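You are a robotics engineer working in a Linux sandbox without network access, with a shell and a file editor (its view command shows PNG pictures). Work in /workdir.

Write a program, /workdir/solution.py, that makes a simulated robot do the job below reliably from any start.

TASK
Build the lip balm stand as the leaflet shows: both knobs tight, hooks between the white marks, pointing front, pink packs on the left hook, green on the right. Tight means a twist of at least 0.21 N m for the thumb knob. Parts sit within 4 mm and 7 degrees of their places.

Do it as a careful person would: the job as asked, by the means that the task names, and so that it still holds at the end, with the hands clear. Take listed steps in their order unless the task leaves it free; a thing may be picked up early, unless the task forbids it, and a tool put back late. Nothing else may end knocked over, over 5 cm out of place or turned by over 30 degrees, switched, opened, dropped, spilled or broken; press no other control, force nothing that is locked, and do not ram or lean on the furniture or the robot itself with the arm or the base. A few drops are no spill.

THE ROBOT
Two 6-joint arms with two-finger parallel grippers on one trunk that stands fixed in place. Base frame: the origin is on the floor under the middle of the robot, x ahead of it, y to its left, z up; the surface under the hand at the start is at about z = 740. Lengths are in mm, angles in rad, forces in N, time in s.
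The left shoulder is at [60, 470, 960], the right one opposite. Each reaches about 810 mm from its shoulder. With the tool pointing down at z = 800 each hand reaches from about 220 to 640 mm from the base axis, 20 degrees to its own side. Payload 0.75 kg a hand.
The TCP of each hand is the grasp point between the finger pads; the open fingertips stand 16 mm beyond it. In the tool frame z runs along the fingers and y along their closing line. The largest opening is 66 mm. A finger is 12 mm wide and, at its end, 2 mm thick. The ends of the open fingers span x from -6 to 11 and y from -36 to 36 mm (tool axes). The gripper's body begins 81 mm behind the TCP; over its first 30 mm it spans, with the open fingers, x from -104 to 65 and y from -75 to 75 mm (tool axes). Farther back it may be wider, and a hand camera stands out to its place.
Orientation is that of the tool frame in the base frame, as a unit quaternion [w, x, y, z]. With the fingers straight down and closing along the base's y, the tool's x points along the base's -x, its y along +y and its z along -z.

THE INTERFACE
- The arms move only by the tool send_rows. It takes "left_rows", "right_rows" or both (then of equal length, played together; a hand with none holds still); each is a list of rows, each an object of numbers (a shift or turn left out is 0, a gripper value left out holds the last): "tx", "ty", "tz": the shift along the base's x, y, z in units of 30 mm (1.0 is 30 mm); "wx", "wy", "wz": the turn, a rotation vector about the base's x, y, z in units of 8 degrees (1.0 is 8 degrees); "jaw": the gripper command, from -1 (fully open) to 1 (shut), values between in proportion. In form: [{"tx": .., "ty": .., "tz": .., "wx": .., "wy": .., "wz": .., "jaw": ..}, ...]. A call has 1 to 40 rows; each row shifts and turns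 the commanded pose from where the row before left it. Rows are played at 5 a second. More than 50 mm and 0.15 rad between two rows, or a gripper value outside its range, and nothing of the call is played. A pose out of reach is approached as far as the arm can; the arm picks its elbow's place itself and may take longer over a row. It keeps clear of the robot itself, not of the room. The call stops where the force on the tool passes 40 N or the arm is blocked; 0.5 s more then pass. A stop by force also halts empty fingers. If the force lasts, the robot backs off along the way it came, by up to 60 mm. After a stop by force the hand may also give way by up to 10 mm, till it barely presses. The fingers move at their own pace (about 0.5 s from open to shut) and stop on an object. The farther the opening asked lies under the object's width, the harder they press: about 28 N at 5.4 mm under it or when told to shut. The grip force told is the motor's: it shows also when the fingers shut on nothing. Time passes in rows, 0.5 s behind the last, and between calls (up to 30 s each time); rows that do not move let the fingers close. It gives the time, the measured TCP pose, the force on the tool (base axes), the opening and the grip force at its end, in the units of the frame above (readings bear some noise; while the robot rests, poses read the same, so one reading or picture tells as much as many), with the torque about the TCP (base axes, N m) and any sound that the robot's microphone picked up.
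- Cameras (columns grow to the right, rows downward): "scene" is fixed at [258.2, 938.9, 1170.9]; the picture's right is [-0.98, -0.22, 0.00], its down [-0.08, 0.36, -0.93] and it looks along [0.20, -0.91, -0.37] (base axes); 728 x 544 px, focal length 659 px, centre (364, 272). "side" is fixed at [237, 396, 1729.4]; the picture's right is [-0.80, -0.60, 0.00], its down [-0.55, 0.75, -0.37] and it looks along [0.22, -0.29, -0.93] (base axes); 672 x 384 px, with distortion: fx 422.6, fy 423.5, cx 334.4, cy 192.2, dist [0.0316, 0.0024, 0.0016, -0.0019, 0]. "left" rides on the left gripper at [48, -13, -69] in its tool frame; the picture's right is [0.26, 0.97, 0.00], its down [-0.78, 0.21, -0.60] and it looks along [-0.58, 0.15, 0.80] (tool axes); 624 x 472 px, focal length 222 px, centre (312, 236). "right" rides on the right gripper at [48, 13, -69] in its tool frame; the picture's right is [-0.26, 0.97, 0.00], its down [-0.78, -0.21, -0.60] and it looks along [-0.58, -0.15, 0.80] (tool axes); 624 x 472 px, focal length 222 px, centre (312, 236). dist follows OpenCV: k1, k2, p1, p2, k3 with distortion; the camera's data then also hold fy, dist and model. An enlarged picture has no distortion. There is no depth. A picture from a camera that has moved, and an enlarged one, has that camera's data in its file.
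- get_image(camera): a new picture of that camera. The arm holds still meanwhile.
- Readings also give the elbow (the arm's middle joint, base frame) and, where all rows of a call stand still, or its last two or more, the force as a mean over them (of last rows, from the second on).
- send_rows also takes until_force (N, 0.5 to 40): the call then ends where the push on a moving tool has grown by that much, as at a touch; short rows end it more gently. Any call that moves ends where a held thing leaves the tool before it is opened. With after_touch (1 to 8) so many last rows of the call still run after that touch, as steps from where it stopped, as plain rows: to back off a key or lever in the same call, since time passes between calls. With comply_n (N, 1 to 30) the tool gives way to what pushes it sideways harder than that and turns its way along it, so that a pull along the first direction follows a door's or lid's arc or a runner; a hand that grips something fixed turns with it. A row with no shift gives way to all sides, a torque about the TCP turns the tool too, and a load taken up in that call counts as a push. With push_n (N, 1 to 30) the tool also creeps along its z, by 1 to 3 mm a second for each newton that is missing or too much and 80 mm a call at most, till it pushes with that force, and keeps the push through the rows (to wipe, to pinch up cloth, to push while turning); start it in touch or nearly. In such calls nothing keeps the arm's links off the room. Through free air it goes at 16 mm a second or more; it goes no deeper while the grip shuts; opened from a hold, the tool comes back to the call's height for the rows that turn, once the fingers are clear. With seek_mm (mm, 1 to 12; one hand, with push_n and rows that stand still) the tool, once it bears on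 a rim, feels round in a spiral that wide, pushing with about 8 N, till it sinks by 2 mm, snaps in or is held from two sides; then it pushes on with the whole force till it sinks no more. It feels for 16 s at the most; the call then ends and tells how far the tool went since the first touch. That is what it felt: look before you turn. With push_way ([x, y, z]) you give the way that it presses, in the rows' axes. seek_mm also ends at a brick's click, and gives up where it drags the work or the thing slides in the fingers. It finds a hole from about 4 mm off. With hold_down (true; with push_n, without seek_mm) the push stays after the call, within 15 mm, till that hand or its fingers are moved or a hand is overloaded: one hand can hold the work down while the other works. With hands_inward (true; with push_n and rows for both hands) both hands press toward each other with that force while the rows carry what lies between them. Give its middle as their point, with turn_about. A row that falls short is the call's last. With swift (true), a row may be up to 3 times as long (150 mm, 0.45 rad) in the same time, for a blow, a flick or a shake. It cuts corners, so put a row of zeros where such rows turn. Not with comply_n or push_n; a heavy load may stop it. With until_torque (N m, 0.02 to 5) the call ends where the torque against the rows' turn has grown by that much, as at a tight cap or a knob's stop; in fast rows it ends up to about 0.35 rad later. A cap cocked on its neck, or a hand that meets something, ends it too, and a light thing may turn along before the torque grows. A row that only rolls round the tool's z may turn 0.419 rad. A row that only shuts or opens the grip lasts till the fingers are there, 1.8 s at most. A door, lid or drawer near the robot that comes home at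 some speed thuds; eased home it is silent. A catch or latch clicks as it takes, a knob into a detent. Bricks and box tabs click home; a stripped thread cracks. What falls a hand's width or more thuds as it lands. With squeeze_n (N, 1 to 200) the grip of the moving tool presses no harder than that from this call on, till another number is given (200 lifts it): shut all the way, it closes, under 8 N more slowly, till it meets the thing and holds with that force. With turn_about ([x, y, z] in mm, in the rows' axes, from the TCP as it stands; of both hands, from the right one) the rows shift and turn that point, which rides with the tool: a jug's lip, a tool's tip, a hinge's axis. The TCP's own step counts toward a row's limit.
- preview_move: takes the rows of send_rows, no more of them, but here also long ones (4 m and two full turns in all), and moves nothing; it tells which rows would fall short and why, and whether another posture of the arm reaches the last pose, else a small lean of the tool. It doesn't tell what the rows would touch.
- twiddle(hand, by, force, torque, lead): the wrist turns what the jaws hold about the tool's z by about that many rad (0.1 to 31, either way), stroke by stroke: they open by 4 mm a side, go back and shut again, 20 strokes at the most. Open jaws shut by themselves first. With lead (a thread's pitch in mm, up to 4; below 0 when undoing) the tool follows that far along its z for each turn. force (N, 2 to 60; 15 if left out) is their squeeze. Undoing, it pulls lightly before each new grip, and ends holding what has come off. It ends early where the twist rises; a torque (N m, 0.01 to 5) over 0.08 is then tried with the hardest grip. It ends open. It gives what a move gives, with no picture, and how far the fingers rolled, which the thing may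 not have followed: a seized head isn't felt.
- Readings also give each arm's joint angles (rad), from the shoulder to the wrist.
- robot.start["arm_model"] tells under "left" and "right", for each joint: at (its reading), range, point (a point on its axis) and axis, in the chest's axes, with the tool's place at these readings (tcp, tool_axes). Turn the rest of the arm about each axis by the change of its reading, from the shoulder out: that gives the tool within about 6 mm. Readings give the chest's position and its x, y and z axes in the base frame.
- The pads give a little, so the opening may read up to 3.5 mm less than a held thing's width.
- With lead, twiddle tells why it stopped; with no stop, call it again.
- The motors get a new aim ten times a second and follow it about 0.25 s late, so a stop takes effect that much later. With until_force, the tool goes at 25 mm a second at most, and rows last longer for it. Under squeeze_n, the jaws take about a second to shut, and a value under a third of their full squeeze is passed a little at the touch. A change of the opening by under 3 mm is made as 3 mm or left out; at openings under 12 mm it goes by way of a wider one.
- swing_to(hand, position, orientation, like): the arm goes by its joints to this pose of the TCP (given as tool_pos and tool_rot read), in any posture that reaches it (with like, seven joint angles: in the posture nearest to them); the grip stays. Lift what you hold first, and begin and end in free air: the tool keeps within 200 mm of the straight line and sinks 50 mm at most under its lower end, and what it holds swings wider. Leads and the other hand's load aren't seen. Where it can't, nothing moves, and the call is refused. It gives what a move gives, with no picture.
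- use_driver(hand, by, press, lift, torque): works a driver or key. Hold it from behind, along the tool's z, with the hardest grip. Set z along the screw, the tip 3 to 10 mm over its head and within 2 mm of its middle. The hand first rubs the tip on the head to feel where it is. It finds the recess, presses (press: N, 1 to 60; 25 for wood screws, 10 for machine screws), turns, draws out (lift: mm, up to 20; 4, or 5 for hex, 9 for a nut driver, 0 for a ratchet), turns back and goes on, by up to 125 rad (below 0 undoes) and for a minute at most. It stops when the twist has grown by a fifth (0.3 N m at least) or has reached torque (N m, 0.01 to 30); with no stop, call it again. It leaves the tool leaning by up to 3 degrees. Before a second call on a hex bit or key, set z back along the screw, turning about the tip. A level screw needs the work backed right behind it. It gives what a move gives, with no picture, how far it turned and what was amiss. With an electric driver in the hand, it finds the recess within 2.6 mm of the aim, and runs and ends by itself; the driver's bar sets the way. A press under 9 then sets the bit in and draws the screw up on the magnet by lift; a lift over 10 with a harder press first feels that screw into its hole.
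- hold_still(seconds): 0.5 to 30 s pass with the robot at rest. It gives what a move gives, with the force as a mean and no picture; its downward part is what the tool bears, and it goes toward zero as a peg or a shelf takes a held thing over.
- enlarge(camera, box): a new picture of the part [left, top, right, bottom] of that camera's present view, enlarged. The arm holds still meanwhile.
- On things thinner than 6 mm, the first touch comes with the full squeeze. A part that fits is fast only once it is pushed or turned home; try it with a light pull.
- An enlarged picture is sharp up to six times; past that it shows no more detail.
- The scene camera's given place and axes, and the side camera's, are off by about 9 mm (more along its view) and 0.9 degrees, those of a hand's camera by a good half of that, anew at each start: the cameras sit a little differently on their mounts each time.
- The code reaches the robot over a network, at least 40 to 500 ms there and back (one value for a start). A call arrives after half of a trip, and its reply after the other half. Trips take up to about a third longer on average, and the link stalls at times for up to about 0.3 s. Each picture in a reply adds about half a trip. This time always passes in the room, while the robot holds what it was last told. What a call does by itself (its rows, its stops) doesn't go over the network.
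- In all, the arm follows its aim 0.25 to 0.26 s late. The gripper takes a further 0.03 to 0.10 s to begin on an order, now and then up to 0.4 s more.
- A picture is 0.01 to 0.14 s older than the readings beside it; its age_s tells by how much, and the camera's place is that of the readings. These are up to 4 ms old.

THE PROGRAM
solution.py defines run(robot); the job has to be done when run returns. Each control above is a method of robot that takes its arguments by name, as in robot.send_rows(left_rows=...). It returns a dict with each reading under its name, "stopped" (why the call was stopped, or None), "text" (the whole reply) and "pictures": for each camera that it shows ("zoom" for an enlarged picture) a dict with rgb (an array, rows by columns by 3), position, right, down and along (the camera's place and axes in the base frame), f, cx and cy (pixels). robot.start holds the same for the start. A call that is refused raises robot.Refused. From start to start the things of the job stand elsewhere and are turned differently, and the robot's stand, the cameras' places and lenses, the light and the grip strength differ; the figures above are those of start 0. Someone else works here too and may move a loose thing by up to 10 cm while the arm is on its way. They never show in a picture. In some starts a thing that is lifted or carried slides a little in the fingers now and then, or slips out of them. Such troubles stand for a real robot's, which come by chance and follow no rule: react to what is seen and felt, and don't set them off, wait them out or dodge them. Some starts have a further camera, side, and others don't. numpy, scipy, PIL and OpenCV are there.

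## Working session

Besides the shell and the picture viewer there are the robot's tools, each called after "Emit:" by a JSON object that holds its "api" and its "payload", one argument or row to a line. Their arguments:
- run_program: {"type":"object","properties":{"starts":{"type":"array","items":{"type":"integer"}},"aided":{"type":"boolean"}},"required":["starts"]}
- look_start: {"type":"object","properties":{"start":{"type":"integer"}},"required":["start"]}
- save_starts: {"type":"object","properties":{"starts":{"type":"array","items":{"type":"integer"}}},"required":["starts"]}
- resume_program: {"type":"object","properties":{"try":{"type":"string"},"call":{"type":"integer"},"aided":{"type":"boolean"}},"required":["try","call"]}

Start 0 reads:
time: 0.0
left_tool_pos: [364.0, 205.8, 980.2]
left_tool_rot: [-0.003, 0.0, 1.0, 0.004]
left_ft_force: [0.1, -1.1, -0.3]
left_torque: [-0.05, 0.03, 0.0]
left_width: 65.9
left_finger_force: 0.0
left_joint angles: [0.716, 0.178, 0.0, 1.609, 0.0, 1.363, 0.714]
left_elbow: [145.1, 397.1, 1245.1]
right_tool_pos: [282.7, -64.3, 1054.3]
right_tool_rot: [-0.003, -0.002, 1.0, -0.003]
right_ft_force: [0.1, 0.2, -0.2]
right_torque: [0.0, 0.02, 0.0]
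right_width: 65.9
right_finger_force: 0.0
right_joint angles: [1.068, 0.382, 0.0, 1.063, 0.002, 1.707, 1.065]
right_elbow: [141.0, -324.1, 1216.1]
chest position: [0.0, -0.0, 959.9]
chest axes: [[1.0, 0.0, 0.0], [0.0, 1.0, 0.0], [0.0, 0.0, 1.0]]
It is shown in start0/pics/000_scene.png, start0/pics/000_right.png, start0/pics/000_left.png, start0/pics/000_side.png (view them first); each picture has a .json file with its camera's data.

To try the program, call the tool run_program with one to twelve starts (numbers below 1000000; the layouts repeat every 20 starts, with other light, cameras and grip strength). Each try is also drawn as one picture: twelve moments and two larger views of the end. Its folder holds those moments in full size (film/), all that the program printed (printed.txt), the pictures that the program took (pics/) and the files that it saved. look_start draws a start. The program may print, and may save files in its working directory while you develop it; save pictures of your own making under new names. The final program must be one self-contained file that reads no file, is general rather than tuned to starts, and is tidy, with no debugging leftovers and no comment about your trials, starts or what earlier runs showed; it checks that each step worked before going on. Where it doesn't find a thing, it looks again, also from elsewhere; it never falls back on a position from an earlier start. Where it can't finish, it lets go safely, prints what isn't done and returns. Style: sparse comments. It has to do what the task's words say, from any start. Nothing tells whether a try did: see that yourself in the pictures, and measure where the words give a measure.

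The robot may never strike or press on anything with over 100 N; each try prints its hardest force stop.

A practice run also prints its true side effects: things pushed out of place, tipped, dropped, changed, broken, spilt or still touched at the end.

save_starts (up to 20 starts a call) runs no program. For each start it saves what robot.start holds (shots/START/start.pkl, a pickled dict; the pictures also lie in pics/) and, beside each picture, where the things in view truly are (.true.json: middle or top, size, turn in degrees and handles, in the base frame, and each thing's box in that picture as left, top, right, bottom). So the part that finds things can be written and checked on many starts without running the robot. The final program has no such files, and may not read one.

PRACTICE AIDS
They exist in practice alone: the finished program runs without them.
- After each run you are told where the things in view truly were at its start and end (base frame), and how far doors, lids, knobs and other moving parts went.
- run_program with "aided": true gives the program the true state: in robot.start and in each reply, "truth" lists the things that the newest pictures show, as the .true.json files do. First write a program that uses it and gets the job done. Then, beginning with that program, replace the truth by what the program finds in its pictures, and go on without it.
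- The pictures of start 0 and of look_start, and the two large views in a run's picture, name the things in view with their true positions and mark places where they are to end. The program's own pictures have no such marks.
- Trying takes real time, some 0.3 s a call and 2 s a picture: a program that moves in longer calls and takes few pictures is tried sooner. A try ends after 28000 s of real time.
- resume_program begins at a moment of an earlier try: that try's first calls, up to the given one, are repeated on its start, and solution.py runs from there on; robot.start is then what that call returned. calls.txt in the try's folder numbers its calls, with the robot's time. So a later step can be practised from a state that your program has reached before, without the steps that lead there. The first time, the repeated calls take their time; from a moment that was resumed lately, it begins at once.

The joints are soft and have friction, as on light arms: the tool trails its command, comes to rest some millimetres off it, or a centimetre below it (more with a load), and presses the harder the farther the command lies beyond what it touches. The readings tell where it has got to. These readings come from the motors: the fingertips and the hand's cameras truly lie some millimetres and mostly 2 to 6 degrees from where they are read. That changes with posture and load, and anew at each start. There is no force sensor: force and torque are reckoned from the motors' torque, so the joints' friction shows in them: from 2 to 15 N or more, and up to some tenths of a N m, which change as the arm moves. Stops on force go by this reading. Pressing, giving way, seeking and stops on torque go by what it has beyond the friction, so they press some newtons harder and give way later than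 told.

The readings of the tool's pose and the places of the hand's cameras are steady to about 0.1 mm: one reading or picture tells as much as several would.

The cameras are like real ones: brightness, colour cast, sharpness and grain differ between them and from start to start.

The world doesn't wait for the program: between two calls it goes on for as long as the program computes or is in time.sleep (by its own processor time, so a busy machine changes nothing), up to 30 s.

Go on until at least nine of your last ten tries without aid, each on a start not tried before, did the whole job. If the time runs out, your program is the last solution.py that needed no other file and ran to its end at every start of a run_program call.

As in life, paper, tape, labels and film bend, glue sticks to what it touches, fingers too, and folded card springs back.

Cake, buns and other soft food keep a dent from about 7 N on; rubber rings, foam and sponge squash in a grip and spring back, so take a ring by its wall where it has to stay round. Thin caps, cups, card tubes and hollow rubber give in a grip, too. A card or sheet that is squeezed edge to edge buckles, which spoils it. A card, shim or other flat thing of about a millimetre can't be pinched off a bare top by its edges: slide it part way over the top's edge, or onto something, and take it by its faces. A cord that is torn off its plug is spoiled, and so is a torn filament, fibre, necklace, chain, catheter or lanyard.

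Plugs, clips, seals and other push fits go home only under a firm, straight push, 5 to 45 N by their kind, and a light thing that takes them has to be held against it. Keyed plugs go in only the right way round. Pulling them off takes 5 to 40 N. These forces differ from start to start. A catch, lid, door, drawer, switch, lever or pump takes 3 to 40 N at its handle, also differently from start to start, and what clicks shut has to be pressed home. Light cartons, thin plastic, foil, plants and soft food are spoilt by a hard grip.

```bash
cd /workdir; ls -laR . | head -50; cat start0/pics/*.json; nproc; free -g; python3 -c "import sys,cv2,numpy,scipy;print(sys.version,cv2.__version__,numpy.__version__,scipy.__version__)"
```

```text
.:
total 16
drwxr-xr-x  4 agent agent 4096 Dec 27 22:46 .
drwxr-xr-x 22 root  root  4096 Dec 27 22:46 ..
drwxr-xr-x  2 agent agent 4096 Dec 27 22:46 pics
drwxr-xr-x  3 agent agent 4096 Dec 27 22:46 start0

./pics:
total 8
drwxr-xr-x 2 agent agent 4096 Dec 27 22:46 .
drwxr-xr-x 4 agent agent 4096 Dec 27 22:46 ..

./start0:
total 12
drwxr-xr-x 3 agent agent 4096 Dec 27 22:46 .
drwxr-xr-x 4 agent agent 4096 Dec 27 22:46 ..
drwxr-xr-x 2 agent agent 4096 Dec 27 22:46 pics

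./start0/pics:
total 1684
drwxr-xr-x 2 agent agent   4096 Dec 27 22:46 .
drwxr-xr-x 3 agent agent   4096 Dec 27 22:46 ..
-rw-r--r-- 1 agent agent    193 Jan  1  1970 000_left.json
-rw-r--r-- 1 agent agent 398659 Jan  1  1970 000_left.png
-rw-r--r-- 1 agent agent    198 Jan  1  1970 000_right.json
-rw-r--r-- 1 agent agent 380665 Jan  1  1970 000_right.png
-rw-r--r-- 1 agent agent    195 Jan  1  1970 000_scene.json
-rw-r--r-- 1 agent agent 542150 Jan  1  1970 000_scene.png
-rw-r--r-- 1 agent agent    275 Jan  1  1970 000_side.json
-rw-r--r-- 1 agent agent 371457 Jan  1  1970 000_side.png
{"position": [316.8, 192.1, 1050.1], "right": [-0.2568, 0.9664, 0.009], "down": [0.78, 0.2017, 0.5923], "along": [0.5706, 0.1591, -0.8057], "f": 221.6, "cx": 312.0, "cy": 236.0, "age_s": 0.062}{"position": [236.2, -50.4, 1124.1], "right": [0.2524, 0.9676, -0.0086], "down": [0.7796, -0.1981, 0.5941], "along": [0.5731, -0.1566, -0.8044], "f": 221.6, "cx": 312.0, "cy": 236.0, "age_s": 0.081}{"position": [258.2, 938.9, 1170.9], "right": [-0.9766, -0.2153, 0.0], "down": [-0.08, 0.3627, -0.9285], "along": [0.1999, -0.9067, -0.3714], "f": 659.3, "cx": 364.0, "cy": 272.0, "age_s": 0.086}{"position": [237.0, 396.0, 1729.4], "right": [-0.8032, -0.5957, 0.0], "down": [-0.5546, 0.7477, -0.3652], "along": [0.2176, -0.2933, -0.9309], "f": 422.6, "cx": 334.4, "cy": 192.2, "fy": 423.5, "dist": [0.0316, 0.0024, 0.0016, -0.0019, 0], "model": "radial", "age_s": 0.088}2
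               total        used        free      shared  buff/cache   available
Mem:               3           0           3           0           0           3
Swap:              0           0           0
3.13.15 (main, Aug  5 2026, 12:25:43) [GCC 15.3.0] 4.12.0 2.3.5 1.16.1
```

View /workdir/start0/pics/000_scene.png

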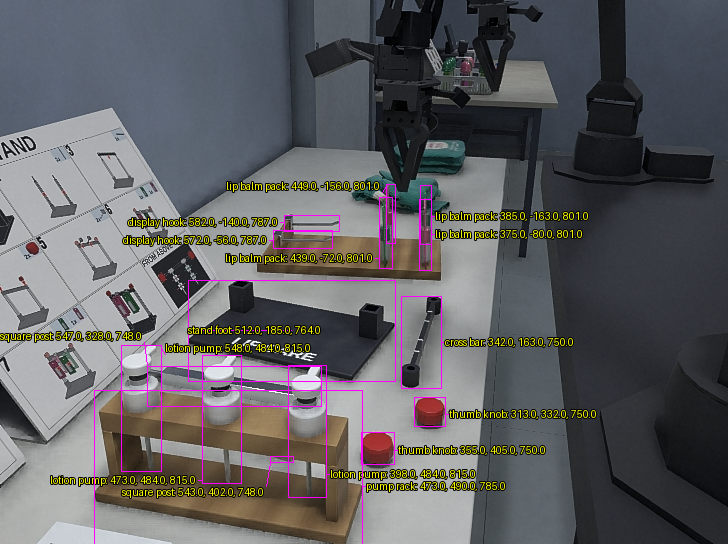

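View /workdir/start0/pics/000_right.png

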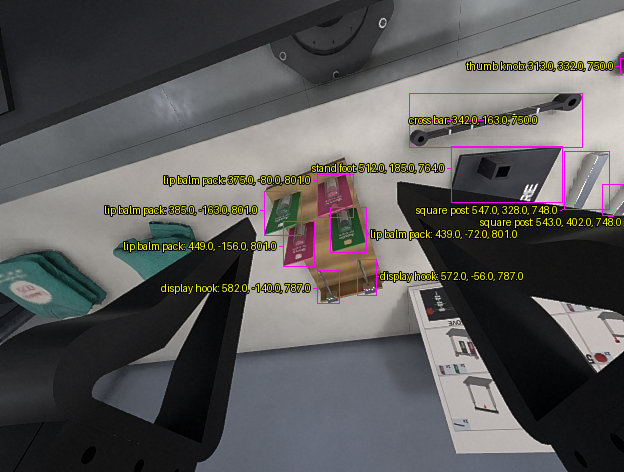

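View /workdir/start0/pics/000_left.png

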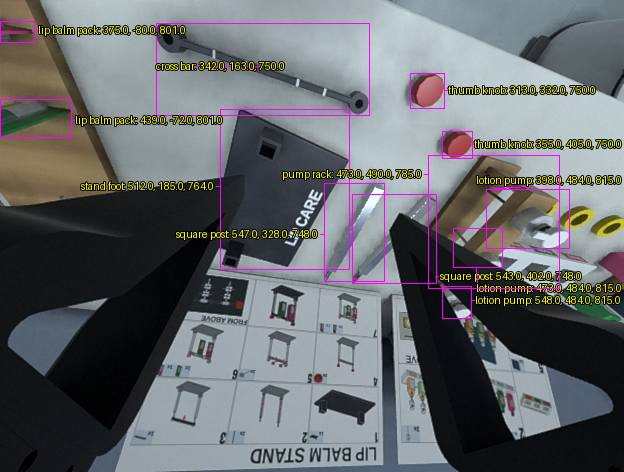

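View /workdir/start0/pics/000_side.png

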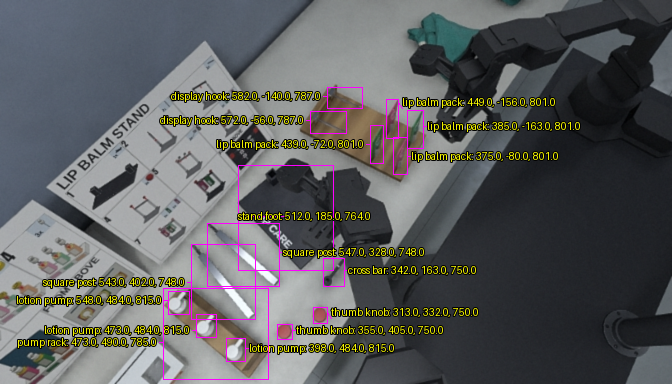

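Emit:
{"api": "save_starts", "payload": {
  "starts": [0,1,2,3,4,5,6,7,8,9,10,11,12,13,14,15,16,17,18,19]
}}

```text
shots/0: start.pkl, pics/000_scene.true.json, pics/000_right.true.json, pics/000_left.true.json, pics/000_side.true.json
shots/1: start.pkl, pics/000_scene.true.json, pics/000_right.true.json, pics/000_left.true.json, pics/000_side.true.json
shots/2: start.pkl, pics/000_scene.true.json, pics/000_right.true.json, pics/000_left.true.json, pics/000_side.true.json
shots/3: start.pkl, pics/000_scene.true.json, pics/000_right.true.json, pics/000_left.true.json, pics/000_side.true.json
shots/4: start.pkl, pics/000_scene.true.json, pics/000_right.true.json, pics/000_left.true.json, pics/000_side.true.json
shots/5: start.pkl, pics/000_scene.true.json, pics/000_right.true.json, pics/000_left.true.json, pics/000_side.true.json
shots/6: start.pkl, pics/000_scene.true.json, pics/000_right.true.json, pics/000_left.true.json, pics/000_side.true.json
shots/7: start.pkl, pics/000_scene.true.json, pics/000_right.true.json, pics/000_left.true.json, pics/000_side.true.json
shots/8: start.pkl, pics/000_scene.true.json, pics/000_right.true.json, pics/000_left.true.json, pics/000_side.true.json
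shots/9: start.pkl, pics/000_scene.true.json, pics/000_right.true.json, pics/000_left.true.json, pics/000_side.true.json
shots/10: start.pkl, pics/000_scene.true.json, pics/000_right.true.json, pics/000_left.true.json, pics/000_side.true.json
shots/11: start.pkl, pics/000_scene.true.json, pics/000_right.true.json, pics/000_left.true.json, pics/000_side.true.json
shots/12: start.pkl, pics/000_scene.true.json, pics/000_right.true.json, pics/000_left.true.json, pics/000_side.true.json
shots/13: start.pkl, pics/000_scene.true.json, pics/000_right.true.json, pics/000_left.true.json, pics/000_side.true.json
shots/14: start.pkl, pics/000_scene.true.json, pics/000_right.true.json, pics/000_left.true.json, pics/000_side.true.json
shots/15: start.pkl, pics/000_scene.true.json, pics/000_right.true.json, pics/000_left.true.json, pics/000_side.true.json
shots/16: start.pkl, pics/000_scene.true.json, pics/000_right.true.json, pics/000_left.true.json, pics/000_side.true.json
shots/17: start.pkl, pics/000_scene.true.json, pics/000_right.true.json, pics/000_left.true.json, pics/000_side.true.json
shots/18: start.pkl, pics/000_scene.true.json, pics/000_right.true.json, pics/000_left.true.json, pics/000_side.true.json
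shots/19: start.pkl, pics/000_scene.true.json, pics/000_right.true.json, pics/000_left.true.json, pics/000_side.true.json
```

```bash
cd /workdir; ls shots/0 shots/0/pics; cat shots/0/pics/000_scene.true.json; echo; python3 -c "
import pickle
d=pickle.load(open('shots/0/start.pkl','rb'))
for k,v in d.items():
    if k=='pictures':
        for c,p in v.items(): print(c,{a:(b.shape if hasattr(b,'shape') else b) for a,b in p.items()})
    else: print(k,repr(v))
"; pip list 2>/dev/null; which gcc g++ cc
```

```text
shots/0:
pics
start.pkl

shots/0/pics:
000_left.json
000_left.png
000_left.true.json
000_right.json
000_right.png
000_right.true.json
000_scene.json
000_scene.png
000_scene.true.json
000_side.json
000_side.png
000_side.true.json
{"time_s": 0.0, "things": [{"name": "stand foot", "centre": [512.0, 185.0, 764.0], "size": [232.0, 150.0, 48.0], "yaw": 170.0, "tilt": 0, "foot_top_z": [740.0, 788.0], "box": [188, 280, 395, 381]}, {"name": "square post", "centre": [547.0, 328.0, 748.0], "size": [16.0, 16.0, 224.0], "yaw": -93.0, "tilt": 90, "foot_top_z": [740.0, 756.0], "box": [147, 366, 321, 406]}, {"name": "square post", "centre": [543.0, 402.0, 748.0], "size": [16.0, 16.0, 224.0], "yaw": -101.0, "tilt": 90, "foot_top_z": [740.0, 756.0], "box": [270, 456, 293, 462]}, {"name": "cross bar", "centre": [342.0, 163.0, 750.0], "size": [217.0, 20.0, 20.0], "yaw": -91.0, "tilt": 0, "foot_top_z": [740.0, 760.0], "box": [401, 296, 441, 388]}, {"name": "display hook", "centre": [572.0, -56.0, 787.0], "size": [24.0, 99.0, 23.0], "yaw": -83.0, "tilt": 2, "foot_top_z": [774.0, 800.0], "box": [273, 230, 332, 248]}, {"name": "lip balm pack", "centre": [375.0, -80.0, 801.0], "size": [52.0, 19.0, 115.0], "yaw": -83.0, "tilt": 3, "foot_top_z": [744.0, 859.0], "box": [419, 199, 431, 270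]}, {"name": "lip balm pack", "centre": [449.0, -156.0, 801.0], "size": [52.0, 19.0, 115.0], "yaw": -83.0, "tilt": 3, "foot_top_z": [744.0, 859.0], "box": [386, 184, 395, 243]}, {"name": "display hook", "centre": [582.0, -140.0, 787.0], "size": [24.0, 99.0, 23.0], "yaw": -83.0, "tilt": 2, "foot_top_z": [774.0, 800.0], "box": [284, 215, 339, 231]}, {"name": "lip balm pack", "centre": [385.0, -163.0, 801.0], "size": [52.0, 19.0, 115.0], "yaw": -83.0, "tilt": 3, "foot_top_z": [744.0, 859.0], "box": [420, 185, 431, 244]}, {"name": "lip balm pack", "centre": [439.0, -72.0, 801.0], "size": [52.0, 19.0, 115.0], "yaw": -83.0, "tilt": 3, "foot_top_z": [744.0, 859.0], "box": [379, 197, 392, 268]}, {"name": "thumb knob", "centre": [313.0, 332.0, 750.0], "size": [32.0, 32.0, 21.0], "yaw": 64.0, "tilt": 0, "foot_top_z": [740.0, 761.0], "box": [414, 397, 445, 426]}, {"name": "thumb knob", "centre": [355.0, 405.0, 750.0], "size": [32.0, 32.0, 21.0], "yaw": 56.0, "tilt": 0, "foot_top_z": [740.0, 761.0], "box": [361, 432, 394, 464]}, {"name": "lotion pump", "centre": [398.0, 484.0, 815.0], "size": [31.0, 44.0, 115.0], "yaw": 0.0, "tilt": 0, "foot_top_z": [758.0, 873.0], "box": [288, 365, 326, 497]}, {"name": "lotion pump", "centre": [473.0, 484.0, 815.0], "size": [31.0, 44.0, 115.0], "yaw": 0.0, "tilt": 0, "foot_top_z": [758.0, 873.0], "box": [202, 355, 241, 483]}, {"name": "lotion pump", "centre": [548.0, 484.0, 815.0], "size": [31.0, 44.0, 115.0], "yaw": 0.0, "tilt": 0, "foot_top_z": [758.0, 873.0], "box": [121, 345, 161, 471]}, {"name": "pump rack", "centre": [473.0, 490.0, 785.0], "size": [64.0, 230.0, 90.0], "yaw": -90.0, "tilt": 0, "foot_top_z": [740.0, 830.0], "box": [94, 390, 362, 544]}]}
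stopped None
text 'time: 0.0\nleft_tool_pos: [364.0, 205.8, 980.2]\nleft_tool_rot: [-0.003, 0.0, 1.0, 0.004]\nleft_ft_force: [0.1, -1.1, -0.3]\nleft_torque: [-0.05, 0.03, 0.0]\nleft_width: 65.9\nleft_finger_force: 0.0\nleft_joint angles: [0.716, 0.178, 0.0, 1.609, 0.0, 1.363, 0.714]\nleft_elbow: [145.1, 397.1, 1245.1]\nright_tool_pos: [282.7, -64.3, 1054.3]\nright_tool_rot: [-0.003, -0.002, 1.0, -0.003]\nright_ft_force: [0.1, 0.2, -0.2]\nright_torque: [0.0, 0.02, 0.0]\nright_width: 65.9\nright_finger_force: 0.0\nright_joint angles: [1.068, 0.382, 0.0, 1.063, 0.002, 1.707, 1.065]\nright_elbow: [141.0, -324.1, 1216.1]\nchest position: [0.0, -0.0, 959.9]\nchest axes: [[1.0, 0.0, 0.0], [0.0, 1.0, 0.0], [0.0, 0.0, 1.0]]'
time 0.0
left_tool_pos [364.0, 205.8, 980.2]
left_tool_rot [-0.003, 0.0, 1.0, 0.004]
left_ft_force [0.1, -1.1, -0.3]
left_torque [-0.05, 0.03, 0.0]
left_width 65.9
left_finger_force 0.0
left_joint angles [0.716, 0.178, 0.0, 1.609, 0.0, 1.363, 0.714]
left_elbow [145.1, 397.1, 1245.1]
right_tool_pos [282.7, -64.3, 1054.3]
right_tool_rot [-0.003, -0.002, 1.0, -0.003]
right_ft_force [0.1, 0.2, -0.2]
right_torque [0.0, 0.02, 0.0]
right_width 65.9
right_finger_force 0.0
right_joint angles [1.068, 0.382, 0.0, 1.063, 0.002, 1.707, 1.065]
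right_elbow [141.0, -324.1, 1216.1]
chest position [0.0, -0.0, 959.9]
chest axes [[1.0, 0.0, 0.0], [0.0, 1.0, 0.0], [0.0, 0.0, 1.0]]
scene {'position': (3,), 'right': (3,), 'down': (3,), 'along': (3,), 'f': 659.3, 'cx': 364.0, 'cy': 272.0, 'age_s': 0.086, 'rgb': (544, 728, 3)}
right {'position': (3,), 'right': (3,), 'down': (3,), 'along': (3,), 'f': 221.6, 'cx': 312.0, 'cy': 236.0, 'age_s': 0.081, 'rgb': (472, 624, 3)}
left {'position': (3,), 'right': (3,), 'down': (3,), 'along': (3,), 'f': 221.6, 'cx': 312.0, 'cy': 236.0, 'age_s': 0.062, 'rgb': (472, 624, 3)}
side {'position': (3,), 'right': (3,), 'down': (3,), 'along': (3,), 'f': 422.6, 'cx': 334.4, 'cy': 192.2, 'fy': 423.5, 'dist': (5,), 'model': 'radial', 'age_s': 0.088, 'rgb': (384, 672, 3)}
arm_model {'left': {'at': [0.71541, 0.1789, 0.0, 1.60972, 0.0, 1.3638, 0.71436], 'range': [[-3.05433, 3.05433], [-1.81514, 1.22173], [0.0, 0.0], [0.03491, 3.10669], [-3.05433, 3.05433], [-1.8326, 2.19911], [-3.05433, 3.05433]], 'point': [[60.0, 470.0, -48.0], [60.0, 470.0, 0.0], [60.0, 470.0, 0.0], [144.5, 396.6, 284.6], [291.9, 268.5, 241.4], [365.6, 204.4, 219.8], [364.8, 205.2, 115.1]], 'axis': [[0.0, 0.0, -1.0], [0.6559, 0.7549, 0.0], [0.0, 0.0, 0.0], [0.6559, 0.7549, 0.0], [-0.737, 0.6404, 0.2159], [0.6559, 0.7549, -0.0001], [0.0081, -0.0069, 0.9999]], 'slides': [False, False, False, False, False, False, False], 'tcp': [364.1, 205.8, 20.1], 'tool_axes': [[-1.0, 0.0002, 0.0073], [0.0002, 1.0, 0.0069], [-0.0073, 0.0069, -0.9999]]}, 'right': {'at': [1.06814, 0.38205, 0.0, 1.06238, 0.00122, 1.70641, 1.06448], 'range': [[-3.05433, 3.05433], [-1.81514, 1.22173], [0.0, 0.0], [0.03491, 3.10669], [-3.05433, 3.05433], [-1.8326, 2.19911], [-3.05433, 3.05433]], 'point': [[60.0, -470.0, -48.1], [60.0, -470.0, 0.0], [60.0, -470.0, 0.0],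 [140.5, -323.6, 256.2], [236.1, -149.7, 281.4], [283.9, -62.8, 294.0], [283.3, -63.6, 189.3]], 'axis': [[0.0, 0.0, 1.0], [-0.8763, 0.4818, 0.0], [0.0, 0.0, 0.0], [-0.8763, 0.4818, 0.0], [0.4779, 0.8693, 0.1261], [-0.8764, 0.4816, 0.0013], [-0.0056, -0.0075, -1.0]], 'slides': [False, False, False, False, False, False, False], 'tcp': [282.8, -64.3, 94.3], 'tool_axes': [[-1.0, -0.0031, 0.0048], [-0.0031, 1.0, -0.0075], [-0.0048, -0.0075, -1.0]]}}which: no gcc in (/usr/local/sbin:/usr/local/bin:/usr/sbin:/usr/bin:/sbin:/bin)
which: no g++ in (/usr/local/sbin:/usr/local/bin:/usr/sbin:/usr/bin:/sbin:/bin)
which: no cc in (/usr/local/sbin:/usr/local/bin:/usr/sbin:/usr/bin:/sbin:/bin)
```

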